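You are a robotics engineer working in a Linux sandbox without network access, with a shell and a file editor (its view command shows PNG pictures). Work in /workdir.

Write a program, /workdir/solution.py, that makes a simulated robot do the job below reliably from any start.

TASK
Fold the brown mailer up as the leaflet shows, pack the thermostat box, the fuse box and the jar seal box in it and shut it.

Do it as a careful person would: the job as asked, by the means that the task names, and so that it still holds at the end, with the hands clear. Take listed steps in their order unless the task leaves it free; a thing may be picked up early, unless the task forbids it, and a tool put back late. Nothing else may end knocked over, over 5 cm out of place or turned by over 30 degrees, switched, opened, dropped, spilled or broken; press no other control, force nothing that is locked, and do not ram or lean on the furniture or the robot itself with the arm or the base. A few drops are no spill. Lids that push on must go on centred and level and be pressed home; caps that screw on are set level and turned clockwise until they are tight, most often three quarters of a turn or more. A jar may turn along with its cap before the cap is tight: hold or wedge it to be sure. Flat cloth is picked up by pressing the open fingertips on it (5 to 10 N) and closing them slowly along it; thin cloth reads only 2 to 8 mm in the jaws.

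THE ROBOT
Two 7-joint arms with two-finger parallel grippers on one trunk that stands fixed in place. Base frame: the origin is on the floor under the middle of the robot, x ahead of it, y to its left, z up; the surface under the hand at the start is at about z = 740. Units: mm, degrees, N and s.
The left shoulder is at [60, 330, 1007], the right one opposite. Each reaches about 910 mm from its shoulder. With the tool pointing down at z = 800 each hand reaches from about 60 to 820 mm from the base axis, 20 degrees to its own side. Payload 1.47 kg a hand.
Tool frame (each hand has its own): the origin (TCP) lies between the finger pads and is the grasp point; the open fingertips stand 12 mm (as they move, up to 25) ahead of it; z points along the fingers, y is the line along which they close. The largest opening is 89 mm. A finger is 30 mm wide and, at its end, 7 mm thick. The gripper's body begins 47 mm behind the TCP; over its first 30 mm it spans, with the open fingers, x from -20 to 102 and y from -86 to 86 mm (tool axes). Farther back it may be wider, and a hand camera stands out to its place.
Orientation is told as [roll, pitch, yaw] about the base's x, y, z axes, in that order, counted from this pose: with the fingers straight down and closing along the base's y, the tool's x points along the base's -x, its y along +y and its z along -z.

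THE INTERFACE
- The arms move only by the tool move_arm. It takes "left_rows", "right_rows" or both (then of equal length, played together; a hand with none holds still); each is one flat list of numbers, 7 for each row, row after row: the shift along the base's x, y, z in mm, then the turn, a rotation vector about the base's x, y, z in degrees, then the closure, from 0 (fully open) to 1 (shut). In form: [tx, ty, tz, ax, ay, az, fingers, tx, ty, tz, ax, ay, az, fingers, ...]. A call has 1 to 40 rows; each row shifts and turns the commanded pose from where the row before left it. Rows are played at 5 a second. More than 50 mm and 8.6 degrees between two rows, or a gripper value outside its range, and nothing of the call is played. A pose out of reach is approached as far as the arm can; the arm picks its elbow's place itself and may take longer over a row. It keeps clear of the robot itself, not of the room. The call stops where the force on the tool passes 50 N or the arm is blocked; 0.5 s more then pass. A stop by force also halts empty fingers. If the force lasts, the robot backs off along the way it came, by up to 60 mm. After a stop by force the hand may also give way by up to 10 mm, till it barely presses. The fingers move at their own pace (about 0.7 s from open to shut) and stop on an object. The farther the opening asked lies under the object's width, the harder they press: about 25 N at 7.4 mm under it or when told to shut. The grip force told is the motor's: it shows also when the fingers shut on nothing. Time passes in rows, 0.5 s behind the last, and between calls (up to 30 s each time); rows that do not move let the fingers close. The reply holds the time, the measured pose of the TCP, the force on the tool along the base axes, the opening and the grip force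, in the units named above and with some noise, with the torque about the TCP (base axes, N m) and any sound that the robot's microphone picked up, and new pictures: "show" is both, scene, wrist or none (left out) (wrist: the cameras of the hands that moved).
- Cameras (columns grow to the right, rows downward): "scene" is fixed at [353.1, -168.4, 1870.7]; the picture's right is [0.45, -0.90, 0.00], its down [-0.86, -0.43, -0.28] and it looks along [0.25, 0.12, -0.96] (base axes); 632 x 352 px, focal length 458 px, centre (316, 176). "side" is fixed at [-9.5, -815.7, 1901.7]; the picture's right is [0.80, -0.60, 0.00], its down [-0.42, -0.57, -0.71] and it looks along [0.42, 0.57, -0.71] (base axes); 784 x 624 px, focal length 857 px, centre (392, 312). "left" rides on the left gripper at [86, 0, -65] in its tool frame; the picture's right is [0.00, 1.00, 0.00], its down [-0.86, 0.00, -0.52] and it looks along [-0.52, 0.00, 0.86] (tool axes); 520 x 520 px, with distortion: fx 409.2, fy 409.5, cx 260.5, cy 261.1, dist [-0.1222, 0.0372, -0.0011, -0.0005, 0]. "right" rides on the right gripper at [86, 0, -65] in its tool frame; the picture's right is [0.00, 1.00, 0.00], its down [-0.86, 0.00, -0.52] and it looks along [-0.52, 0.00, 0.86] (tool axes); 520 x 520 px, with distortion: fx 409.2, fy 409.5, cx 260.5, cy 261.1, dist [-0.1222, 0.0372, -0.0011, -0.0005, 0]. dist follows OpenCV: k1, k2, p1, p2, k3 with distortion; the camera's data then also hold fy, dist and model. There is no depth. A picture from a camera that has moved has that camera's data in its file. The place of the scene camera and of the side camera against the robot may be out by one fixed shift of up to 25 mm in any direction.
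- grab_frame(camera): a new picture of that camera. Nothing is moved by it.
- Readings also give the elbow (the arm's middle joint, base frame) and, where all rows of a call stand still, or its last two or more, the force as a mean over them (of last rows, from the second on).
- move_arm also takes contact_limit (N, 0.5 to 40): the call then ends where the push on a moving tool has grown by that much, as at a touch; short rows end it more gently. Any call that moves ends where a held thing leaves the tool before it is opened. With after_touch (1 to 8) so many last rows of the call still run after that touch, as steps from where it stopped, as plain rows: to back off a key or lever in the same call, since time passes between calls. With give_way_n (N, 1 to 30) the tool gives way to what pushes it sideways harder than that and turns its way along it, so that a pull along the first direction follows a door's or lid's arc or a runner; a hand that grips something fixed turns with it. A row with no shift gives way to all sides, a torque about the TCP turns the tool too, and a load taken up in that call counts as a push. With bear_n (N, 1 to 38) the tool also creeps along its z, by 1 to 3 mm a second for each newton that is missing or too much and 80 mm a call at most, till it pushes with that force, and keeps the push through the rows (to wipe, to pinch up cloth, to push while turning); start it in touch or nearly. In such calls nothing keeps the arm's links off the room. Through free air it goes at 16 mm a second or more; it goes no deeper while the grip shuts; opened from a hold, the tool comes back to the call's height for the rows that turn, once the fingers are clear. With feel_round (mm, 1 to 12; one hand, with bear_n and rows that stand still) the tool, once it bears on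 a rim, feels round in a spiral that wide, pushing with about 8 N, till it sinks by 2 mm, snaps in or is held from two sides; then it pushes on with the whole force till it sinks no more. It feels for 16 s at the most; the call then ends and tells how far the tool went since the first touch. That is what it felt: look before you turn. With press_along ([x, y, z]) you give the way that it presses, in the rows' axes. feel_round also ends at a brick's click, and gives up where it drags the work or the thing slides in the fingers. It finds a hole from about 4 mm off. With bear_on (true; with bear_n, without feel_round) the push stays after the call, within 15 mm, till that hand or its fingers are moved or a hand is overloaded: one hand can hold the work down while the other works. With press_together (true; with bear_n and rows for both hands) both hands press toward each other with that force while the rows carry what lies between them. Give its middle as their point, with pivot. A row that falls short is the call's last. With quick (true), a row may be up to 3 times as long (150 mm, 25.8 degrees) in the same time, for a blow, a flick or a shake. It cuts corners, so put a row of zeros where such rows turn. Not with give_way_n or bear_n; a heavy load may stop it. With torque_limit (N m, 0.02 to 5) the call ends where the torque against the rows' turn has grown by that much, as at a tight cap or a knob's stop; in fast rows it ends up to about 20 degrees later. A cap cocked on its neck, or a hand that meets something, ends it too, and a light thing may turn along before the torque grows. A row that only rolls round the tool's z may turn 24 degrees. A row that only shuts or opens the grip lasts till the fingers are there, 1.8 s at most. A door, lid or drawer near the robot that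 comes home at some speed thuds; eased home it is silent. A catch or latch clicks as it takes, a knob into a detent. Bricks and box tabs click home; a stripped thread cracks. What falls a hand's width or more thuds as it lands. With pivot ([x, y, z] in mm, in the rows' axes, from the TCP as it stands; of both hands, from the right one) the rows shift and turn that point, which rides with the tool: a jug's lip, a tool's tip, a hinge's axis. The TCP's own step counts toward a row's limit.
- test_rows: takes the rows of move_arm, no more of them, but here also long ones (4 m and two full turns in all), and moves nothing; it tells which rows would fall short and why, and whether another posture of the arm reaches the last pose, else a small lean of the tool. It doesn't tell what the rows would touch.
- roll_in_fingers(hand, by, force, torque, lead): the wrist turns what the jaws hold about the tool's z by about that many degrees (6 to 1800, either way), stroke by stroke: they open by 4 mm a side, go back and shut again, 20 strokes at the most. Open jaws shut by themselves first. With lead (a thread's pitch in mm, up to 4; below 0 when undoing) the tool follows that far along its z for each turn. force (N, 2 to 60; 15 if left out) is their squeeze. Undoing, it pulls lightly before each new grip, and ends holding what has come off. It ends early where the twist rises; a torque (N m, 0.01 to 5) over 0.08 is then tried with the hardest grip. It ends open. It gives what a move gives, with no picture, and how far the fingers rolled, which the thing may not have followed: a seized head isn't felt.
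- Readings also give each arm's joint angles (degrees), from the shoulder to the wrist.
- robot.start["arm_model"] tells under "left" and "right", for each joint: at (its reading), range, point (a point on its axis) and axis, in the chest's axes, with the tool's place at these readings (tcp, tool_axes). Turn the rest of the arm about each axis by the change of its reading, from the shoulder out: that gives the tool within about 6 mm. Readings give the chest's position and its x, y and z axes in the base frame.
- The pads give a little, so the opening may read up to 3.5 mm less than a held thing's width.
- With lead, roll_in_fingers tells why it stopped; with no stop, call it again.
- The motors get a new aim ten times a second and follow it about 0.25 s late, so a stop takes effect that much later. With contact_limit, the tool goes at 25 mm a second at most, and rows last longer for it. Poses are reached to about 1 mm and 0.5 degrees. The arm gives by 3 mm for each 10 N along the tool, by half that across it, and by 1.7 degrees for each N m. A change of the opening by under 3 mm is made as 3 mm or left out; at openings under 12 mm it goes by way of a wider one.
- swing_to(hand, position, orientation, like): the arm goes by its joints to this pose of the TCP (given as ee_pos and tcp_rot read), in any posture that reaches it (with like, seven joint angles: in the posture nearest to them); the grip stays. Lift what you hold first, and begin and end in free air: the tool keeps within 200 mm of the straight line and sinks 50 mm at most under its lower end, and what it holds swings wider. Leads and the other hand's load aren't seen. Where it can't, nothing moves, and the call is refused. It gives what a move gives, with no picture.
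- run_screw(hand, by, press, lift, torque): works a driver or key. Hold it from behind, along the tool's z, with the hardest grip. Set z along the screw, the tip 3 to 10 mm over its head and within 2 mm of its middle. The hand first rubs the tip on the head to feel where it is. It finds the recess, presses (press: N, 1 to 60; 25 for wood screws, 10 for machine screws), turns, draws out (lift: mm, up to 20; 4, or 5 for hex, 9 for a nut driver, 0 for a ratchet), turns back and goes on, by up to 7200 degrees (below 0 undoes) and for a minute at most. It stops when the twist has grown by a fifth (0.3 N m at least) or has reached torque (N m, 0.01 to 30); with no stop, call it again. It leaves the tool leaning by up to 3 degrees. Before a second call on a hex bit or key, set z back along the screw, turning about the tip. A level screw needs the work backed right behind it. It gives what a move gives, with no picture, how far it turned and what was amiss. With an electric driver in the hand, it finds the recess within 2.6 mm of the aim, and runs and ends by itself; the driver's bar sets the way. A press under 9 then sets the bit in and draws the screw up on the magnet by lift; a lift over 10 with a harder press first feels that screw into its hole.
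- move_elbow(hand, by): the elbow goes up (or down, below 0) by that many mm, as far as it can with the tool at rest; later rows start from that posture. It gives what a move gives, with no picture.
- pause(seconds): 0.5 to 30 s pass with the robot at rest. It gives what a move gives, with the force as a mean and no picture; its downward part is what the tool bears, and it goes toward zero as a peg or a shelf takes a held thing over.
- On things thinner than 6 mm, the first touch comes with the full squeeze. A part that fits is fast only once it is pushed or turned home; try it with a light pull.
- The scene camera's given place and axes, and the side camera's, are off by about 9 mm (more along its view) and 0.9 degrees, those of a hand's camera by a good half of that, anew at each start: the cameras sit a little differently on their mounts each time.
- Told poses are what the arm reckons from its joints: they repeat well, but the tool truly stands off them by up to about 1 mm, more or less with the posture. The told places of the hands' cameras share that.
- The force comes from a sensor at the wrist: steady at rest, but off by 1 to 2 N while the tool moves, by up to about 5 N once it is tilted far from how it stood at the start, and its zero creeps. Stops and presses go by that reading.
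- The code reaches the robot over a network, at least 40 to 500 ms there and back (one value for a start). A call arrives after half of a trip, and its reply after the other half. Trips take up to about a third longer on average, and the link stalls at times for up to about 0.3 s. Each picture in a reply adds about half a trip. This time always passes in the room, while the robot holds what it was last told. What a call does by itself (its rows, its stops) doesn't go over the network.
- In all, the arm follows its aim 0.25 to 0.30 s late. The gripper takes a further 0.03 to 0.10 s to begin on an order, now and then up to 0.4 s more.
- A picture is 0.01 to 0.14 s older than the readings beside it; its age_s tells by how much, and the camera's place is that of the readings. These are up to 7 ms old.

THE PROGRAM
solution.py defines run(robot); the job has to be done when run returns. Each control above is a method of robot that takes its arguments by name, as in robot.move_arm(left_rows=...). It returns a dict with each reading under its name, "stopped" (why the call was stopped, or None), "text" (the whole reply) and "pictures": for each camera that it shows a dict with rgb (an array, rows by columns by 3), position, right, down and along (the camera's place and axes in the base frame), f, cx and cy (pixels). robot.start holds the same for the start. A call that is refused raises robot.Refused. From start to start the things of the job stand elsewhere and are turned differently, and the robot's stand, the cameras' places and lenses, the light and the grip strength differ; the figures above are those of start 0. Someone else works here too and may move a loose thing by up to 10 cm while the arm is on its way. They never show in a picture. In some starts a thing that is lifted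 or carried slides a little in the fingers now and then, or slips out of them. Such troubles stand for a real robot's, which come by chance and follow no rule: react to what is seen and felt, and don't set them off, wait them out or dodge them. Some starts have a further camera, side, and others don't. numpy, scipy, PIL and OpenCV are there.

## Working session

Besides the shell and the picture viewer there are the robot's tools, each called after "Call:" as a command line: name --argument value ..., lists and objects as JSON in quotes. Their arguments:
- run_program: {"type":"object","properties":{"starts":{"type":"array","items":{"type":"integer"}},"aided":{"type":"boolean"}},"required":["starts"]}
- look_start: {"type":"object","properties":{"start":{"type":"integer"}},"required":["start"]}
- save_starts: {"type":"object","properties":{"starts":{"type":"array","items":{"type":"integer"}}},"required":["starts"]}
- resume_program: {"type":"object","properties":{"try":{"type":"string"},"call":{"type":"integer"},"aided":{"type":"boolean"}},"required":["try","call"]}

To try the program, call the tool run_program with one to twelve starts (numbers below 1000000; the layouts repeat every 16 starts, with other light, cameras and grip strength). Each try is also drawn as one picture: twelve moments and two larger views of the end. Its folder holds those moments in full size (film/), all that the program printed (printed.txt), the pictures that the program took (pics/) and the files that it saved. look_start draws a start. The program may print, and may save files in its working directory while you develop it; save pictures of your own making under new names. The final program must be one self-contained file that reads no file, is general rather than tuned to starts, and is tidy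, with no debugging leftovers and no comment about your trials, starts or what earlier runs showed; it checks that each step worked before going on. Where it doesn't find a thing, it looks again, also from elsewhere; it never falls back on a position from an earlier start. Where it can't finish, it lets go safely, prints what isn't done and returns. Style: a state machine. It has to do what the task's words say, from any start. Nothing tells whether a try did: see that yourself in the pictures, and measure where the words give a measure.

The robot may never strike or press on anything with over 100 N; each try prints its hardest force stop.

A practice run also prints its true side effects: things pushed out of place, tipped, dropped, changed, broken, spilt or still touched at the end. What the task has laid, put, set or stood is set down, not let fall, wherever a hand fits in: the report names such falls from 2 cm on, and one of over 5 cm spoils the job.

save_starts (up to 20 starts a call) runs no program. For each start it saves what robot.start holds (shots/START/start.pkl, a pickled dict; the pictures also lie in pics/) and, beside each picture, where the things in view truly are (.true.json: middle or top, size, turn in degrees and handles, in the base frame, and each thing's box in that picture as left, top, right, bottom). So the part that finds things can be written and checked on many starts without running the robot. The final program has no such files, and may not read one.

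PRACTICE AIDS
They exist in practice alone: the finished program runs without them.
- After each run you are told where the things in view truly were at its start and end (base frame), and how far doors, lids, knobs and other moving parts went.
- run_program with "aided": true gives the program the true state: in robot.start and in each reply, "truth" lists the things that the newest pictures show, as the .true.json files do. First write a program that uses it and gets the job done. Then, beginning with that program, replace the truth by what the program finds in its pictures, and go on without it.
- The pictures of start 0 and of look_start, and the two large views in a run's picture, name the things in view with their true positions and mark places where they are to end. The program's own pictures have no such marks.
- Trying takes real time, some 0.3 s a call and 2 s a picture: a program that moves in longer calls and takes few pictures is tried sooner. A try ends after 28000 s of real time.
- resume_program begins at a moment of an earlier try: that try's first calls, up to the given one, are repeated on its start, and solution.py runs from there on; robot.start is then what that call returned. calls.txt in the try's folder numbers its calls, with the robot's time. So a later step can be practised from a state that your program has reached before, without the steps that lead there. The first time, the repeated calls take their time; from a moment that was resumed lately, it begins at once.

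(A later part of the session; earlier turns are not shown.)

View /tmp/a.png

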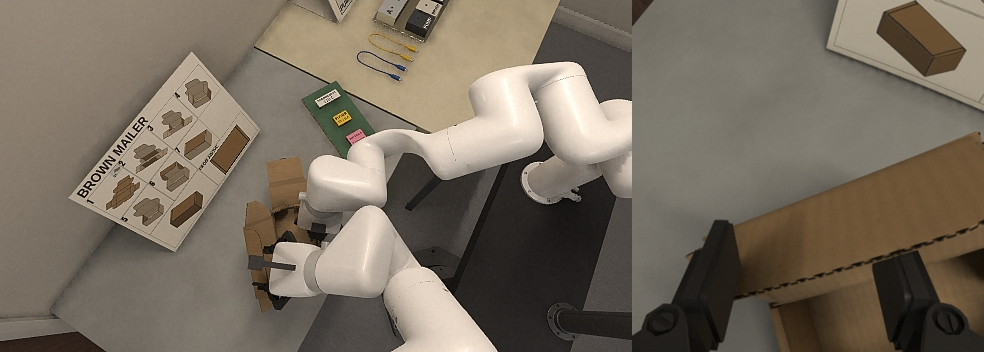

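```bash
cd /workdir && wc -l src/*.py && cat src/b_hands.py
```

```text
  136 src/a_geometry.py
  273 src/b_hands.py
  171 src/c_1fit.py
  134 src/c_2eyes.py
  113 src/c_3eyes.py
  175 src/d_job.py
  196 src/e_fold.py
  136 src/f_pack.py
   83 src/g_lid.py
  226 src/h_states.py
 1643 total


# ---------------------------------------------------------------------------------- the hands

FULL_GAP = 88.7
FINGER_END = 6.5
Pose = namedtuple('Pose', 'tip axes gap')
Pose.__doc__ = """The middle between the fingertips, the tool's axes and the opening."""


def tip_ahead(gap):
    """How far the fingertips stand ahead of the TCP at an opening."""
    return np.sqrt(55.0 ** 2 - (gap / 2 - 8.6) ** 2) - 30.0


def gripper_blocks(gap):
    """The ranges along the tool's axes of blocks that hold body, camera, fingers and their links."""
    half, tip = gap / 2, tip_ahead(gap)
    blocks = [((-58, 38), (-56, 56), (-150, -45)), ((0, 112), (-22, 22), (-110, -60))]
    for s in (LEFT, RIGHT):
        blocks += [((-17, 17), (s * (half - 2), s * (half + 15)), (tip - 48, tip + 2)),
                   ((-20, 20), (s * (half + 5), s * (half + 46)), (tip - 85, tip - 38))]
    return np.sort(blocks, axis=2)


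def meets(pose, points):
    """Whether the gripper at a pose would touch any of the points."""
    local = (points - pose.tip) @ pose.axes + vec(0, 0, tip_ahead(pose.gap))
    return any(((local > block[:, 0] - 3) & (local < block[:, 1] + 3)).all(1).any()
               for block in gripper_blocks(pose.gap))


def pad_on(point, axes, gap, push, depth=0.0):
    """The pose with the pad that faces along push on the point, that deep behind its tip."""
    facing = axes[:, 1] * np.sign(axes[:, 1] @ push)
    return Pose(point + facing * gap / 2 + axes[:, 2] * depth, axes, gap)


def back_on(point, axes, push, depth=0.0):
    """The pose of the shut fingers with the back of one on the point, that deep behind its tip."""
    facing = axes[:, 1] * np.sign(axes[:, 1] @ push)
    return Pose(point - facing * FINGER_END + axes[:, 2] * depth, axes, 0.0)


def shifted(pose, by):
    return pose._replace(tip=pose.tip + by)


def turned(pose, axis, angle, about=(0.0, 0.0, 0.0)):
    spin = turn(axis, angle)
    return Pose(spin @ (pose.tip - about) + about, spin @ pose.axes, pose.gap)


def drawn_back(pose, by):
    return shifted(pose, -by * pose.axes[:, 2])


class Rig:
    """The robot, its latest reply and the frame in which poses are told."""

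    def __init__(self, robot):
        self.robot = robot
        self.reply = robot.start
        self.frame = Frame(0, 0, TABLE, 0)
        self.left = Hand(self, 'left', LEFT)
        self.right = Hand(self, 'right', RIGHT)
        self.sounds = []

    def play(self, rows, **options):
        """Play rows for one hand or both. Returns why they ended early, or None, and in which row."""
        count = len(next(iter(rows.values())))
        for first in range(0, count, 40):
            flat = {hand.name + '_rows': [float(x) for row in its[first:first + 40] for x in row]
                    for hand, its in rows.items()}
            self.reply = self.robot.move_arm(**flat, **options)
            text = self.reply['text']
            self.sounds += [line for line in text.split('\n') if line.startswith('heard')]
            ended = self.reply['stopped'] or ('out of reach' if 'out of reach' in text else None)
            if ended:
                for hand in rows:
                    hand.take_measured_pose()
                row = re.search(r'row (\d+)', ended)
                return ended, first + (int(row.group(1)) if row else 1)
        return None, count


class Hand:
    """One arm. It keeps the commanded pose, from which the rows of the next move start."""

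    def __init__(self, rig, name, side):
        self.rig, self.name, self.side = rig, name, side
        self.shoulder = vec(60, side * 330, 1007)
        self.take_measured_pose()
        self.gap = self.opening if self.opening > 4 else 0.0
        self.zero = np.zeros(3)
        self.holds = 0

    def reading(self, what):
        return np.array(self.rig.reply[f'{self.name}_{what}'], float)

    def measured_axes(self):
        return Rotation.from_euler('xyz', self.reading('tcp_rot'), True).as_matrix() @ FINGERS_DOWN

    def take_measured_pose(self):
        self.tcp, self.axes = self.reading('ee_pos'), self.measured_axes()

    def in_frame(self, tcp, axes):
        frame = self.rig.frame
        tip = frame.from_base(tcp + tip_ahead(self.gap) * axes[:, 2])
        return Pose(tip, frame.axes.T @ axes, self.gap)

    @property
    def pose(self):
        return self.in_frame(self.tcp, self.axes)

    @property
    def measured(self):
        return self.in_frame(self.reading('ee_pos'), self.measured_axes())

    @property
    def opening(self):
        return float(min(self.reading('finger_gap'), FULL_GAP))

    @property
    def force(self):
        """The force on the tool, counted from the last call of tare."""
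        return (self.reading('wrist_force') - self.zero) @ self.rig.frame.axes

    def solids(self):
        """Convex solids in the base frame that hold the arm and its gripper."""
        tcp, axes = self.reading('ee_pos'), self.measured_axes()
        solids = [tcp + np.array(list(itertools.product(*block))) @ axes.T for block in gripper_blocks(self.opening)]
        ball = np.array([unit(way) for way in itertools.product((-1, 0, 1), repeat=3) if any(way)])
        joints = [self.shoulder, self.reading('elbow'), tcp - 250 * axes[:, 2], tcp - 150 * axes[:, 2]]
        for a, b, radius in zip(joints, joints[1:], (65, 82, 56)):
            solids += [centre + radius * ball for centre in np.linspace(a, b, 7)]
        return solids

    def tare(self):
        self.wait(0.4)
        self.zero = self.reading('wrist_force')

    def rows(self, poses, step, hold=0, spin_step=8.0):
        """Rows that lead through the poses, and how many of them each pose took."""
        frame, rows, taken = self.rig.frame, [], []
        for pose in poses:
            axes = frame.axes @ pose.axes
            tcp = frame.to_base(pose.tip) - tip_ahead(pose.gap) * axes[:, 2]
            shift = tcp - self.tcp
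            spin = Rotation.from_matrix(axes @ self.axes.T).as_rotvec(degrees=True)
            n = int(np.ceil(max(np.linalg.norm(shift) / step, np.linalg.norm(spin) / spin_step,
                                abs(pose.gap - self.gap) / 22.0, 1) - 1e-6))
            for gap in np.linspace(self.gap, pose.gap, n + 1)[1:]:
                rows.append([*shift / n, *spin / n, np.clip(1 - gap / FULL_GAP, 0, 1)])
            taken.append(n)
            self.tcp, self.axes, self.gap = tcp, axes, pose.gap
        rows += [[0] * 6 + [np.clip(1 - self.gap / FULL_GAP, 0, 1)]] * hold
        return rows, taken

    def try_move(self, *poses, step=45.0, hold=0, **options):
        """Go through the poses. Returns why the move ended early, or None.

        The robot also stops when a flap that only brushed the jaws leaves them: that is no reason.
        """
        for _ in range(4):
            rows, taken = self.rows(poses, step, hold)
            ended, played = self.rig.play({self: rows}, **options)
            if self.holds or 'left the tool' not in (ended or ''):
                break
            poses = poses[min(np.searchsorted(np.cumsum(taken), played), len(poses) - 1):]
        return ended

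    def move(self, *poses, **options):
        ended = self.try_move(*poses, **options)
        if ended:
            raise StepFailed(f'the {self.name} hand stopped: {ended}')

    def shift(self, by, **options):
        self.move(shifted(self.pose, by), **options)

    def lift_off(self, by):
        """Leave a pressed place."""
        self.shift(by, hold=1)
        self.take_measured_pose()

    def wait(self, seconds, **options):
        self.move(hold=int(np.ceil(seconds * 5)), **options)

    def set_gap(self, gap):
        self.move(self.pose._replace(gap=gap), hold=2)

    def touch(self, way, force=3.0, step=1.5):
        """Feel along a way. Returns whether something was met."""
        ended = self.try_move(shifted(self.pose, way), step=step, contact_limit=force)
        if ended == 'out of reach':
            raise StepFailed(f'the {self.name} hand cannot reach')
        return ended is not None

    def bear(self, way, force, *poses, **options):
        """Press along a way with a force, while going through the poses if there are any."""
        way = self.rig.frame.axes @ unit(way)
        self.move(*poses, bear_n=force, press_along=[float(x) for x in way], **options)
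        give = force * (0.15 + 0.15 * (way @ self.axes[:, 2]) ** 2)
        self.tcp = self.tcp + way * (way @ (self.reading('ee_pos') - self.tcp) + give)

    def lean_and_roll(self, pose):
        """A pose's lean as a rotation vector, and its roll from where the wrist has its stop."""
        frame = self.rig.frame
        back = -pose.axes[:, 2]
        across = np.cross(W, back)
        lean = across / max(np.linalg.norm(across), 1e-9) * np.arccos(np.clip(back[2], -1, 1))
        level = Rotation.from_rotvec(-lean).as_matrix() @ pose.axes
        wrist = pose.tip + 250 * back - frame.from_base(self.shoulder)
        return lean, azimuth(wrist) + (azimuth(-level[:, 0]) - azimuth(wrist)) % 360

    def way_to(self, goal, height):
        """Poses that lead to the goal over the given height, the wrist rolling the way it can."""
        start = self.pose
        a = vec(*start.tip[:2], max(height, start.tip[2]))
        b = vec(*goal.tip[:2], max(height, goal.tip[2]))
        (lean_a, roll_a), (lean_b, roll_b) = self.lean_and_roll(start), self.lean_and_roll(goal)
        roll_b += 360 * np.round((self.bearing(start) - self.bearing(goal)
                                  + wrap(self.bearing(goal) - self.bearing(start))) / 360)
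        count = int(np.ceil(max(np.linalg.norm(b - a) / 38, 1,
                                (abs(roll_b - roll_a) + np.degrees(np.linalg.norm(lean_b - lean_a))) / 7.8)))
        poses = [start._replace(tip=a)]
        for k in np.linspace(0, 1, count + 1)[1:]:
            lean = Rotation.from_rotvec(lean_a + k * (lean_b - lean_a)).as_matrix()
            poses.append(Pose(a + k * (b - a), lean @ upright(roll_a + k * (roll_b - roll_a)),
                              start.gap + k * (goal.gap - start.gap)))
        return poses + [goal]

    def bearing(self, pose):
        """The azimuth of the wrist as seen from the shoulder."""
        return azimuth(pose.tip - 250 * pose.axes[:, 2] - self.rig.frame.from_base(self.shoulder))

    def travel(self, goal, height=0.0):
        """Go to a pose in free air, and make up for what is left between it and the hand."""
        self.move(*self.way_to(goal, height), hold=2)
        self.take_measured_pose()
        if np.linalg.norm(self.pose.tip - goal.tip) > 1.0:
            self.move(goal, hold=1)

    def wander(self, goal, height):
        """Go toward a pose that need not be met, as far as the arm reaches."""
        if np.linalg.norm(self.pose.tip - goal.tip) < 10 and np.allclose(self.pose.axes, goal.axes, atol=0.1):
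            return
        ended = self.try_move(*self.way_to(goal, height), hold=2)
        if ended not in (None, 'out of reach'):
            raise StepFailed(f'the {self.name} hand stopped: {ended}')
        self.take_measured_pose()

    def unwind(self):
        """Turn the shoulder's joints back, with the tool at rest, if they have wound up."""
        joints, robot = self.reading('joint angles'), self.rig.robot
        bearing = self.bearing(self.pose) + self.rig.frame.heading
        if abs(joints[0] - bearing) < 60 and abs(joints[2]) < 60:
            return
        try:
            self.rig.reply = robot.swing_to(
                hand=self.name, position=self.reading('ee_pos').tolist(),
                orientation=self.reading('tcp_rot').tolist(), like=[float(bearing), 10.0, 0.0, *joints[3:].tolist()])
        except robot.Refused as refusal:
            print(f'the {self.name} arm keeps its posture: {refusal}')
        self.take_measured_pose()

    def reaches(self, poses):
        """Whether the arm could go through the poses."""
        state = self.tcp, self.axes, self.gap
        rows, _ = self.rows(poses[:-2][::int(np.ceil(len(poses) / 18))] + poses[-2:], 400.0, spin_step=90.0)
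        self.tcp, self.axes, self.gap = state
        reply = self.rig.robot.test_rows(**{self.name + '_rows': [float(x) for row in rows for x in row]})
        return 'every row is in reach' in reply['text']
```

```bash
cd /workdir && cat src/a_geometry.py && cat dev/fake.py
```

```text
"""Fold a FEFCO 0427 mailer, pack three small boxes into it and shut it.

Places are given in the mailer's frame unless told otherwise: u runs from the front wall to the
back wall, v to the left and w up from the table, with the origin under the middle of the bottom.
Units are mm, degrees and N.
"""
import itertools
import re
from collections import Counter, namedtuple

import cv2
import numpy as np
from scipy import ndimage, optimize
from scipy.spatial.transform import Rotation


class StepFailed(Exception):
    """A step of the job did not work."""


# ---------------------------------------------------------------------------------- geometry

U, V, W = np.eye(3)
FINGERS_DOWN = np.diag([-1.0, 1.0, -1.0])
LEFT, RIGHT = 1, -1
TABLE = 740.0


def vec(*parts):
    return np.array(parts, float)


def unit(a):
    return np.asarray(a, float) / np.linalg.norm(a)


def cos_sin(angle):
    return np.cos(np.radians(angle)), np.sin(np.radians(angle))


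def wrap(angle, period=360.0):
    return (angle + period / 2) % period - period / 2


def azimuth(a):
    return np.degrees(np.arctan2(a[1], a[0]))


def turn(axis, angle):
    return Rotation.from_rotvec(unit(axis) * np.radians(angle)).as_matrix()


def upright(yaw, toward=0.0, lean=0.0):
    """Tool axes for fingers that point down, the gripper's body leaning toward an azimuth."""
    c, s = cos_sin(toward)
    return turn((-s, c, 0), lean) @ turn(W, yaw) @ FINGERS_DOWN


class Frame:
    """An upright frame that stands on the table."""

    def __init__(self, x, y, z, heading):
        self.origin = vec(x, y, z)
        self.heading = wrap(heading)
        self.axes = turn(W, heading)

    def to_base(self, points):
        return np.asarray(points, float) @ self.axes.T + self.origin

    def from_base(self, points):
        return (np.asarray(points, float) - self.origin) @ self.axes


# ---------------------------------------------------------------------------------- the blank

CARD = 2.8
Panel = namedtuple('Panel', 'parent hinge outward outline')


def rectangle(u0, u1, v0, v1):
    return [(u0, v0), (u1, v0), (u1, v1), (u0, v1)]


def blank_panels():
    """The panels of the flat blank. Each folds upward about a line across its outward way."""
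    ear = [(52, 90), (52, 133), (55, 136), (88, 136), (103, 111), (103.5, 90)]
    wing = [(108.5, 83), (110, 92), (116, 103), (124, 112), (134, 121), (145, 128), (154, 132.5),
            (174, 132.5), (178, 131), (192.5, 92), (194.5, 83)]
    inner = [(-46, 158), (-43.5, 215), (43.5, 215), (46, 158)]
    tuck = [(202.5, -78.3), (237, -78.3), (250, -73), (255, -60), (255, 60), (250, 73),
            (237, 78.3), (202.5, 78.3)]
    panels = {
        'bottom': Panel(None, None, None, rectangle(-49, 49, -93, 93)),
        'front': Panel('bottom', (-49, 0), -U, rectangle(-107.7, -49, -90, 90)),
        'back': Panel('bottom', (49, 0), U, rectangle(49, 107.5, -90, 90)),
        'lid': Panel('back', (107.5, 0), U, rectangle(107.5, 202.5, -83, 83)),
        'tuck': Panel('lid', (202.5, 0), U, tuck),
    }
    for s in (LEFT, RIGHT):
        def side_panel(parent, hinge, outline, way=1):
            return Panel(parent, (0, s * hinge), s * V, [(way * u, s * v) for u, v in outline])
        panels['front ear', s] = side_panel('front', 90, ear, -1)
        panels['back ear', s] = side_panel('back', 90, ear)
        panels['outer', s] = side_panel('bottom', 93, rectangle(-51, 51, 93, 151.3))
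        panels['top', s] = side_panel(('outer', s), 151.3, rectangle(-46, 46, 151.3, 158))
        panels['inner', s] = side_panel(('top', s), 158, inner)
        panels['wing', s] = side_panel('lid', 81, wing)
    return panels


PANELS = blank_panels()


def panel_pose(name, folds):
    """The turn and the shift that take a panel from the flat blank to its folded place."""
    panel = PANELS[name]
    if panel.parent is None:
        return np.eye(3), np.zeros(3)
    axes, shift = panel_pose(panel.parent, folds)
    hinge = vec(*panel.hinge, CARD / 2)
    fold = turn(np.cross(panel.outward, W), folds.get(name, 0.0))
    return axes @ fold, shift + axes @ (hinge - fold @ hinge)


def panel_point(name, folds, u, v, above=0.0):
    """Where a point of the flat blank lies once it is folded; above is from the card's middle."""
    axes, shift = panel_pose(name, folds)
    return axes @ vec(u, v, CARD / 2 + above) + shift


# ---------------------------------------------------------------------------------- the contents

Kind = namedtuple('Kind', 'length width height slot shades')
ITEMS = {'thermostat box': Kind(76, 28, 17, 5, ('white', 'shaded white')),
         'fuse box': Kind(46, 34, 16, 46, ('yellow',)),
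         'jar seal box': Kind(50, 44, 16, -41, ('pink',))}
"""dry run: ideal robot with IK reach check, stubbed eyes.  usage: fake.py starts..."""
import sys,pickle,glob,json,io,contextlib,numpy as np
sys.path.insert(0,'/workdir/dev')
from kin import Kin
from scipy.spatial.transform import Rotation as Rot
src=''.join(open(f).read() for f in sorted(glob.glob('/workdir/src/[a-h]_*.py')))
G={}; exec(compile(src,'solution','exec'),G); globals().update({k:v for k,v in G.items() if not k.startswith('__')})
np.set_printoptions(precision=0,suppress=True,linewidth=200)
class Fake:
    class Refused(Exception): pass
    def __init__(s,start):
        s.start=start; s.K={h:Kin(start,h) for h in('left','right')}; s.t=0; s.bad={}; s.where=''
        s.q={h:np.array(start[h+'_joint angles']) for h in s.K}; s.p={h:np.array(start[h+'_ee_pos']) for h in s.K}
        s.R={h:Rot.from_euler('xyz',start[h+'_tcp_rot'],True).as_matrix()@FINGERS_DOWN for h in s.K}; s.g={h:88. for h in s.K}
    def go(s,h,rows,sub=1):
        p,R,q,worst=s.p[h],s.R[h],s.q[h],(0,0)
        for r in np.array(rows).reshape(-1,7):
            n=int(max(1,np.ceil(np.linalg.norm(r[:3])/50),np.ceil(np.linalg.norm(r[3:6])/9)))
            assert sub>1 or (np.linalg.norm(r[:3])<=50.01 and np.linalg.norm(r[3:6])<=8.6),r
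            for _ in range(n):
                p=p+r[:3]/n; R=Rot.from_rotvec(r[3:6]/n,True).as_matrix()@R
                q,e,a=s.K[h].ik(p,R,q,12)
                if e>2 or a>1: q,e,a=s.K[h].ik(p,R,q,80)
                if e+a>sum(worst[:2]): worst=(round(e),round(a),q,p)
        return p,R,q,worst,r[6]
    def move_arm(s,**k):
        for h in s.K:
            if h+'_rows' in k:
                assert 0<len(k[h+'_rows'])<=280
                s.p[h],s.R[h],s.q[h],w,g=s.go(h,k[h+'_rows']); s.g[h]=88.7*(1-g); s.t+=len(k[h+'_rows'])/35+.8
                if w[0]>2 or w[1]>1: s.bad[s.where,h]=max(s.bad.get((s.where,h),(0,0)),w,key=lambda w:w[0]+w[1])
        out={'stopped':None,'text':'heard: click','time_s':s.t}
        for h in s.K: out.update({h+'_ee_pos':s.p[h],h+'_tcp_rot':Rot.from_matrix(s.R[h]@FINGERS_DOWN).as_euler('xyz',True),h+'_finger_gap':s.g[h],h+'_wrist_force':[0,0,0],h+'_elbow':[0,0,1300],h+'_joint angles':s.q[h]})
        return out
    def swing_to(s,hand,position,orientation,like):
        q,e,a=s.K[hand].ik(s.p[hand],s.R[hand],np.array(like),150)
        if e<2 and a<1: s.q[hand]=q
        return s.move_arm()
    def test_rows(s,**k):
        w=s.go('right',k['right_rows'],2)[3]; return {'text':'every row is in reach' if w[0]<=2 and w[1]<=1 else 'no'}
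EDGE={0:450,1:497,2:497,3:540,4:446,5:497,6:447,7:450,8:497,9:450,10:450,11:447,12:425,13:545,14:440,15:485}
for st in map(int,sys.argv[1:]):
    start=pickle.load(open(f'/workdir/shots/{st}/start.pkl','rb')); T={}
    for f in glob.glob(f'/workdir/shots/{st}/pics/*.true.json'): T.update({t['name']:t for t in json.load(open(f))['things']})
    robot=Fake(start); G['require']=lambda *a:None
    def note(self,tag,*a):
        if tag.startswith('STATE'): robot.where=tag[6:]
    Moves.note=note; job=Job(robot); e=job.eyes; m=T['brown mailer']
    B={n:dict(x=T[n]['centre'][0],y=T[n]['centre'][1],z=750,heading=T[n]['yaw']) for n in ITEMS}
    e.view=lambda c:None; e.calibrate=lambda v:None; e.edge=EDGE[st]
    e.board=Patch(vec(*T['fuse box']['centre'][:2],750),269,129,T['fuse box']['yaw']+90)
    e.find_blank=lambda v:e.keep(dict(x=m['centre'][0],y=m['centre'][1],z=740,heading=m['yaw']+90)) or True
    def locate(*a,**k):
        f=job.rig.frame; e.state.update(x=f.origin[0],y=f.origin[1],heading=f.heading); return True
    e.locate=locate; e.spot=lambda n,v:B[n]; e.refine=lambda n,b,v:b; grips=[]
    pg,bn=job.choose_grip,job.bring_nearer
    def plan(b): r=pg(b); grips.append((r.name,r.lean,r.across)); return r
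    def near(lean,o):
        bn(lean,o); n=grips[-1][0]; p=job.rig.frame.to_base(job.right.pose.tip); B[n].update(x=p[0],y=p[1])
    job.choose_grip,job.bring_nearer=plan,near
    Hand.touch=lambda s,way,*a,**k:(s.shift(way),False)[1]; Hand.opening=property(lambda s:robot.g[s.name]+(5 if robot.where=='pack' else 0))
    job.run(); print(st,'t',round(robot.t),'places',*[np.array(p) for p in(job.edge_place(),job.folding_place(15),job.packing_place())],[(n[:4],l,a) for n,l,a in grips])
    for k,w in robot.bad.items(): print('    ',k,*w)
```

```bash
cd /workdir && cat src/d_job.py src/e_fold.py dev/kin.py
```

```text
# ---------------------------------------------------------------------------------- shared moves

def along(stops, at):
    """Interpolate a table whose first column rises."""
    stops = np.array(stops, float)
    return [np.interp(at, stops[:, 0], column) for column in stops.T[1:]]


def require(condition, complaint):
    if not condition:
        raise StepFailed(complaint)


BLANK_RIM = np.vstack(MAILER.placed({'x': 0, 'y': 0, 'z': 0, 'heading': 0})[0])
WALLED_RIM = BLANK_RIM[np.abs(BLANK_RIM[:, 0]) < 52]
TRAY_RIM = prism([(-52, -96), (52, -122), (52, 122), (-52, 96)], 0, 0, 10.0)[0]


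class Moves:
    """What all steps need: to look, to hold the mailer and to slide it over the table."""

    def __init__(self, robot):
        self.rig = Rig(robot)
        self.left, self.right = self.rig.left, self.rig.right
        self.eyes = Eyes(self.rig)
        self.holding = {}

    def other(self, hand):
        return self.right if hand is self.left else self.left

    def park(self, hand):
        frame = self.rig.frame
        tip = frame.from_base(vec(420, hand.side * 540, TABLE + 250))
        hand.wander(Pose(tip, frame.axes.T @ upright(180 + 90 * hand.side), FULL_GAP), 230)

    def look(self, *hands, unsure=()):
        """Look at the mailer from its sides with these hands, and from farther off if need be."""
        for distance, lean in ((400, 65), (500, 40)):
            for hand in hands:
                out = 96 if hand is self.left else -112
                hand.wander(looking_at(vec(25, 0, 50), upright(out, out, lean), distance), 130)
                hand.unwind()
            if self.eyes.locate(*hands, unsure=unsure):
                return
        raise StepFailed('the mailer was not recognised')

    def approach(self, hand, pose, height):
        """Go to a pose near the mailer, and go after it if it has been moved meanwhile."""
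        for _ in range(3):
            hand.travel(pose, height)
            require(self.eyes.locate(hand), 'the mailer is not where it was')
            if np.linalg.norm(hand.pose.tip - pose.tip) < 6:
                return hand.move(pose)
            hand.move(drawn_back(hand.pose, 50))
            self.look(hand)
        raise StepFailed('the mailer keeps moving')

    def pinch(self, hand, pose, layers=1):
        """Shut the fingers at a pose, and make sure that they hold so many layers of card."""
        def got_it():
            return abs(hand.opening - 3.1 * layers) < 0.9 + 0.9 * layers

        hand.move(pose._replace(gap=0.0), step=4, hold=3)
        if not got_it():
            self.note('late pinch', hand)  # DEV
            hand.wait(1.0)
        self.note('pinch', hand)  # DEV
        require(got_it(), f'the {hand.name} hand has not got the card')

    def release(self, hand, gap=36.0, by=45.0):
        hand.move(hand.pose._replace(gap=gap), hold=1)
        hand.move(drawn_back(hand.pose, by))

    def let_go(self, hand):
        """Let go of the wall that a hand holds, if any, and make room on its side."""
        wall = self.holding.pop(hand, None)
        if wall:
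            self.release(hand)
            hand.shift(vec(-40, hand.side * 140, 40))

    def hold_front_wall(self, hand):
        """Pinch the front wall from the front and set it upright."""
        def grip(fold, gap=0.0):
            axes = turn(W, -hand.side * 22) @ upright(180 + 90 * hand.side, 180, 90)
            return Pose(panel_point('front', {'front': fold}, -79, hand.side * 30),
                        panel_pose('front', {'front': fold})[0] @ axes, gap)

        if self.holding.get(hand) == 'front':
            return
        fold = np.clip(self.eyes.fold('front'), 70, 90)
        self.approach(hand, drawn_back(grip(fold, 46.0), 55), 85)
        hand.move(grip(fold, 46.0), step=12)
        self.pinch(hand, grip(fold))
        hand.move(*[grip(angle) for angle in np.linspace(fold, 89, 4)[1:]], hold=1)
        self.holding[hand] = 'front'
        self.eyes.state['front'] = 88.0

    def hold_side_wall(self, hand):
        if self.holding.get(hand) == 'side':
            return
        self.let_go(hand)
        grip = Pose(vec(-6, hand.side * 89.6, 45), upright(180, 180, 40), 36.0)
        self.approach(hand, drawn_back(grip, 60), 0)
        hand.move(grip, step=12)
        self.pinch(hand, grip, 3)
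        self.holding[hand] = 'side'

    def hand_over(self, hand):
        """Have this hand, and it alone, hold the front wall."""
        self.let_go(self.other(hand))
        self.hold_front_wall(hand)

    def clear_place(self, x, y, heading, rim, margin):
        """The first place from this one leftward at which a rim keeps off the board."""
        while distance_to(self.eyes.board, Frame(x, y, TABLE, heading).to_base(rim)).min() < margin:
            y += 5
        return x, y, heading

    def edge_place(self):
        """Where the front wall stands out over the table's edge."""
        return self.clear_place(self.eyes.edge + 67, 200, 12, BLANK_RIM, 15)

    def creasing_place(self):
        return self.clear_place(max(555, self.eyes.edge + 66), 205, 20, BLANK_RIM, 32)

    def folding_place(self, heading=15, margin=32):
        return self.clear_place(max(555, self.eyes.edge + 42), 205, heading, WALLED_RIM, margin)

    def packing_place(self):
        return self.clear_place(max(570, self.eyes.edge + 62), 115, 3, TRAY_RIM, 28)

    def way_of_mailer(self, hand, x, y, heading, step):
        """The poses of a hand that takes the mailer along to a place."""
        frame = self.rig.frame
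        spin, goal = wrap(heading - frame.heading), frame.from_base(vec(x, y, TABLE))
        count = int(np.ceil(max(np.linalg.norm(goal) / step, 3.5 * abs(spin) / step, 1)))
        return [shifted(turned(hand.pose, W, k * spin), k * goal) for k in np.linspace(0, 1, count + 1)[1:]]

    def lies_at(self, x, y, heading, within=7.0):
        frame = self.rig.frame
        return (np.hypot(*(frame.origin[:2] - (x, y))) < within
                and abs(wrap(frame.heading - heading)) < within / 2)

    def carry(self, hand, x, y, heading):
        """Slide the mailer over the table by the wall that the hand holds."""
        if not self.lies_at(x, y, heading):
            hand.move(*self.way_of_mailer(hand, x, y, heading, 12), hold=1)
            self.rig.frame = Frame(x, y, TABLE, heading)
        require(hand.opening > 1.2, f'the wall has slipped out of the {hand.name} hand')

    def drag(self, hand, x, y, heading):
        """Slide the flat blank with the open fingertips pressed on it, first clear of the board."""
        self.approach(hand, Pose(vec(15, 145, 25), upright(180), FULL_GAP), 100)
        require(hand.touch(-30 * W, 3.0, step=2.5), 'the card is not under the fingers')
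        hand.bear(-W, 18.0, hold=5)
        frame = self.rig.frame
        for place in ((frame.origin[0], max(y, frame.origin[1]), frame.heading), (x, y, heading)):
            if not self.lies_at(*place):
                hand.bear(-W, 18.0, *self.way_of_mailer(hand, *place, 8), hold=2)
                lag = (hand.pose.tip - hand.measured.tip) * (U + V)
                hand.bear(-W, 18.0, shifted(hand.pose, lag), hold=2)
                self.rig.frame = Frame(*place[:2], TABLE, place[2])
        hand.lift_off(60 * W)

    def pin(self, hand):
        """Press the card under the shut fingertips on the table and keep it so."""
        hand.tare()
        require(hand.touch(-30 * W, 4.0, step=2.5), 'the card is not under the fingers')
        for _ in range(2):
            hand.bear(-W, 22.0, hold=4)
            hand.shift(0.7 * hand.force * (U + V), step=2.0)
        hand.bear(-W, 22.0, hold=4, bear_on=True)
        self.note('pin', hand)  # DEV


# ---------------------------------------------------------------------------------- the tray

UPRIGHT = 72.0

# The back wall's fold, the lid's that goes with it and the wing's that keeps the hand clear of the
# rest. The hand turns the wall over by the lid first, and then presses it down.
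BACK_ARC = [(0, 0, 42), (30, 4, 35), (60, 6, 22), (88, 7, -4), (105, 6, -14), (120, 4, -23), (133, 1, -34),
            (143, -5, -41), (153, -14, -42)]

# Where the inner finger's tip goes to raise a straight side wall or a curled one, and then to
# roll it in: v, w, lean, opening.
RAISE_STRAIGHT = [(196, 11, 50, 0), (188, 47, 50, 0), (166, 76, 50, 0), (139, 93, 50, 0), (112, 102, 50, 0),
                  (86, 102, 50, 0), (70, 96, 45, 0), (63, 90, 33, 58)]
RAISE_CURLED = [(150, 80, 50, 70), (100, 80, 45, 70), (66, 79, 35, 66)]
ROLL_IN = [(55, 76, 26, 60), (51, 62, 24, 58), (52, 49, 19, 50), (58, 38, 10, 42), (67, 29, 2, 33),
           (78, 26, 0, 22)]

# The folds of a side wall's outer half, top and inner half: flat, raised, curled and home.
SIDE_PARTS = 'outer', 'top', 'inner'
SIDE_FOLDS = [(0, 0, 0), (25, 0, 0), (47, 0, 0), (49, 30, 3), (51, 57, 37), (90, 94, 85)]


def round_wall(side, v, w, lean, gap):
    """The pose of a hand that reaches round a side wall, by the tip of its inner finger.

    The more upright it is, the farther it leans to the front to keep its camera off the lid.
    """
    axes = turn(U, -side * lean) @ upright(180, 180, np.interp(lean, [26, 45], [30, 20]))
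    return drawn_back(pad_on(vec(0, side * v, w), axes, gap, side * V), 5)


class Folding(Moves):
    """Set the tray up. Card springs back, so each crease is bent well past where it is to stay."""

    def crease_front_wall(self, hand):
        """Get under the front wall beyond the table's edge and push it over with shut fingers."""
        def push(angle):
            reach = 58.7 if angle < 50 else np.interp(angle, [50, 90], [41.7, 45.0])
            point = panel_point('front', {'front': angle}, -49 - reach, -25, -CARD / 2)
            return back_on(point, upright(90, 180, 40), U, 17 if angle < 50 else 0)

        below = shifted(push(0), -10 * W)
        hand.travel(shifted(below, vec(-25, 0, 50)), 120)
        hand.move(shifted(below, -25 * U), below, step=8)
        hand.tare()
        hand.move(*[push(angle) for angle in np.arange(0, 151, 5.0)], hold=2)
        for _ in range(8):
            u, _, w = hand.measured.tip
            missing = azimuth((u + 49, w - CARD / 2)) - 30.5
            self.note(f'front {153 - missing:.0f}', hand)  # DEV
            if missing < 2 or np.linalg.norm(hand.force) > 30:
                break
            hand.shift(vec(0.45, 0, -0.9) * min(missing, 5), step=1.5, hold=2)
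        hand.move(*[push(angle) for angle in np.arange(140, 59, -10.0)])
        hand.shift(vec(-15, 0, 60))
        self.eyes.state.update({'front': 86.0, ('front ear', LEFT): -18.0, ('front ear', RIGHT): -18.0})

    def scoop_wing(self, hand, holder):
        """Get a finger under the left wing, raise it and pinch it."""
        wing, lying = ('wing', LEFT), self.eyes.fold('back') < 12
        axes, shift = panel_pose('lid', {} if lying else self.eyes.state)
        tool = panel_pose(wing, {wing: 42})[0] @ upright(180, 90, 90)

        def at(point, gap=50.0):
            return pad_on(axes @ point + shift, axes @ tool, gap, axes @ -V)

        level = holder.pose
        hand.travel(at(vec(132, 146, 25 if lying else 0)), 100)
        if lying:
            holder.move(turned(level, U, 8, vec(0, -93, 0)), step=3, hold=1)
        hand.move(*[at(vec(132, v, 8 if lying else -4)) for v in (140, 104)], step=6)
        if lying:
            holder.move(level, step=3)
        under = panel_point(wing, {wing: 42}, 132, 95, -CARD / 2)
        hand.move(at(under), at(under, 14.0), step=4)
        self.pinch(hand, at(panel_point(wing, {wing: 42}, 132, 95), 0.0))

    def crease_back_wall(self, hand, holder):
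        """Lead the back wall over by the lid's wing, and press it down toward the bottom."""
        def grip(wall):
            lid, flap = along(BACK_ARC, wall)
            folds = {'back': wall, 'lid': lid, ('wing', LEFT): flap}
            axes = panel_pose(('wing', LEFT), folds)[0] @ upright(180, 90, 90)
            return Pose(panel_point(('wing', LEFT), folds, 132, 95), axes, 0.0)

        def arc(first, last, off=(0.0, 0.0, 0.0)):
            return [shifted(grip(wall), off) for wall in np.linspace(first, last, int(abs(last - first) / 4) + 2)[1:]]

        hand.tare()
        self.scoop_wing(hand, holder)
        # The lid is to come over the front wall: the holder makes way and pins the blank's far end
        # at one point, about which it can turn after the leading hand.
        self.let_go(holder)
        holder.travel(Pose(vec(0, -185, 28), upright(-90, -90, 38), 0.0), 90)
        self.pin(holder)
        hand.move(*arc(self.eyes.fold('back'), 90), hold=1)
        self.note('90', hand)  # DEV
        require(hand.opening > 1.2, 'the wing has slipped out of the fingers')
        hand.move(*arc(90, 140, vec(-2, 0, -2)), *arc(140, 152, vec(-5, 0, -5)), hold=2)
        for _ in range(10):
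            self.note('back', hand)  # DEV
            if hand.measured.tip[2] < 38 or np.linalg.norm(hand.force) > 35:
                break
            hand.shift(vec(-1.5, 0, -3.5), step=1.5, hold=2)
        self.note('back pressed', hand, True)  # DEV
        hand.move(*arc(152, 124, -4 * U), *[pose._replace(gap=44.0) for pose in arc(120, 92)], hold=1)
        hand.move(drawn_back(hand.pose, 70))
        holder.lift_off(70 * W)
        self.eyes.state.update({'back': 92.0, 'lid': 0.0, ('wing', LEFT): -18.0, ('back ear', LEFT): -35.0})

    def fold_ear(self, hand, end):
        """Sweep an ear round its hinge with one finger and squeeze it to its wall."""
        way = 1 if end == 'back' else -1
        out = hand.side * (112 if end == 'back' else 90)
        axes = upright(out, out, 58)

        def at(inward, outward, gap=50.0):
            corner = vec(way * (49 - inward), hand.side * (90 + outward), 0)
            tip = pad_on(corner - 15 * axes[:, 0], axes, gap, way * U).tip
            return Pose(vec(*tip[:2], 20), axes, gap)

        cos, sin = cos_sin(min(self.eyes.fold((end + ' ear', hand.side)), -10))
        first = 46 * sin - 27
        hand.travel(at(first, 58), 20 if hand.pose.tip[2] < 40 else 90)
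        hand.move(at(first, 46 * cos - 19), step=15)
        hand.move(at(-14, 27), at(6, 21), at(17, 11), at(21, 0), step=7, hold=4)
        bent = hand.force
        hand.move(at(21, -24), step=7)
        hand.move(at(11, -24, 20.0 if end == 'back' else 13.0), step=4, hold=3)
        hand.move(at(21, -24), step=6, hold=1)
        hand.move(at(21, 8), at(10, 64), step=15, hold=4)
        print('   ear', end, bent - hand.force)  # DEV
        require(hand.side * (bent - hand.force)[1] > 0.4, f'the {end} ear was not felt')
        self.eyes.state[end + ' ear', hand.side] = 85.0

    def right_back_wall(self, hand):
        """Nudge the lid from behind, so that the back wall stands upright and its ears lie level."""
        def behind(u, v=55):
            return Pose(vec(u, hand.side * v, 110), upright(hand.side * 60, hand.side * 60, 55), 0.0)

        hand.travel(behind(110, 170), 110)
        hand.move(behind(110), behind(85))
        hand.move(behind(41), step=10, hold=2)
        self.note('nudge', hand, True)  # DEV
        hand.move(behind(90), step=10)
        hand.move(behind(110, 170))
        self.note('nudged', hand, True)  # DEV
        self.eyes.state['back'] = 90.0

    def roll_side_wall(self, hand, holder):
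        """Raise a side wall and roll its inner half in over the ears."""
        side = hand.side
        if self.eyes.fold(('top', side)) > 45:
            raising = [round_wall(side, *key) for key in RAISE_CURLED]
            hand.travel(raising[0], 110)
        else:
            raising, level = [round_wall(side, *key) for key in RAISE_STRAIGHT], holder.pose
            hand.travel(shifted(raising[0], vec(0, side * 40, 25)), 110)
            holder.move(turned(level, U, side * 10, vec(0, -side * 94, 0)), step=3, hold=1)
            hand.move(shifted(raising[0], side * 30 * V), raising[0], step=8)
            holder.move(level, step=3)
        hand.move(*raising[1:], *[round_wall(side, *key) for key in ROLL_IN], step=6, hold=1)

    def lock_side_wall(self, hand):
        """Squeeze a rolled side wall and press it down till its tab clicks into the bottom."""
        side, heard = hand.side, len(self.rig.sounds)
        shut, pivot = round_wall(side, 90, 26, 0, 0), vec(0, side * 95, 26)
        for _ in range(3):
            if hand.pose.tip[2] > 50:
                hand.travel(drawn_back(shut._replace(gap=30.0), 55), 90)
                hand.move(shut._replace(gap=30.0), step=12)
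            hand.move(shut, step=4, hold=3)
            for _ in range(3):
                # Rolling the jaws lifts the inner half, so that its tab slides on over the bottom.
                hand.move(turned(shut, U, -side * 10, pivot), step=3, hold=2)
                hand.move(turned(shut, U, side * 5, pivot), step=3, hold=2)
                self.note('rolled', hand, True)  # DEV
                if hand.opening < 12.5:
                    break
            require(6 < hand.opening < 12.5, 'the inner wall does not lie against the outer one')
            self.release(hand, 30.0, 55.0)
            hand.move(Pose(vec(-4, side * 87, 76), shut.axes, 0.0), hold=2)
            self.note('released', hand, True)  # DEV
            hand.tare()
            require(hand.touch(-20 * W, 3.0), 'the side wall does not stand')
            self.note('touched', hand, True)  # DEV
            hand.bear(-W, 18.0, hold=6)
            self.note('pressed', hand, True)  # DEV
            hand.lift_off(40 * W)
            self.note('lifted', hand, True)  # DEV
            if any('click' in sound for sound in self.rig.sounds[heard:]):
                self.eyes.state.update({(part, side): 90.0 for part in SIDE_PARTS + ('front ear', 'back ear')})
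                return
        raise StepFailed('the side wall does not click home')
import numpy as np, pickle
from scipy.spatial.transform import Rotation as Rot
def rodr(a,t):
    K=np.array([[0,-a[2],a[1]],[a[2],0,-a[0]],[-a[1],a[0],0]]); return np.eye(3)+np.sin(t)*K+(1-np.cos(t))*K@K
class Kin:
    def __init__(s,start,h):
        m=start['arm_model'][h]; o=np.array(start['chest position'])
        s.at=np.array(m['at']); s.lim=np.array(m['range']); s.pt=np.array(m['point'])+o
        s.ax=np.array(m['axis']); s.ax/=np.linalg.norm(s.ax,axis=1)[:,None]
        s.tcp=np.array(m['tcp'])+o; s.Rt=np.array(m['tool_axes']).T
    def fk(s,q):
        R=np.eye(3); t=np.zeros(3); P=[];A=[]
        for i in range(7):
            P.append(R@s.pt[i]+t); A.append(R@s.ax[i])
            Q=rodr(s.ax[i],np.radians(q[i]-s.at[i])); t=t+R@(s.pt[i]-Q@s.pt[i]); R=R@Q
        return R@s.tcp+t,R@s.Rt,np.array(P),np.array(A)
    def ik(s,p,R,q0,it=60,up=0.0):
        q=np.array(q0,float)
        for k in range(it):
            p1,R1,P,A=s.fk(q)
            e=np.r_[(p-p1)/300,Rot.from_matrix(R@R1.T).as_rotvec()]
            if np.linalg.norm(e)<1e-4: break
            J=np.vstack([np.cross(A,p1-P).T/300,A.T])
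            dq=J.T@np.linalg.solve(J@J.T+1e-3*np.eye(6),e)
            q=np.clip(q+np.degrees(dq*min(1,0.3/np.abs(dq).max())),s.lim[:,0],s.lim[:,1])
        p1,R1,P,A=s.fk(q)
        return q,np.linalg.norm(p-p1),np.degrees(Rot.from_matrix(R@R1.T).magnitude())
```

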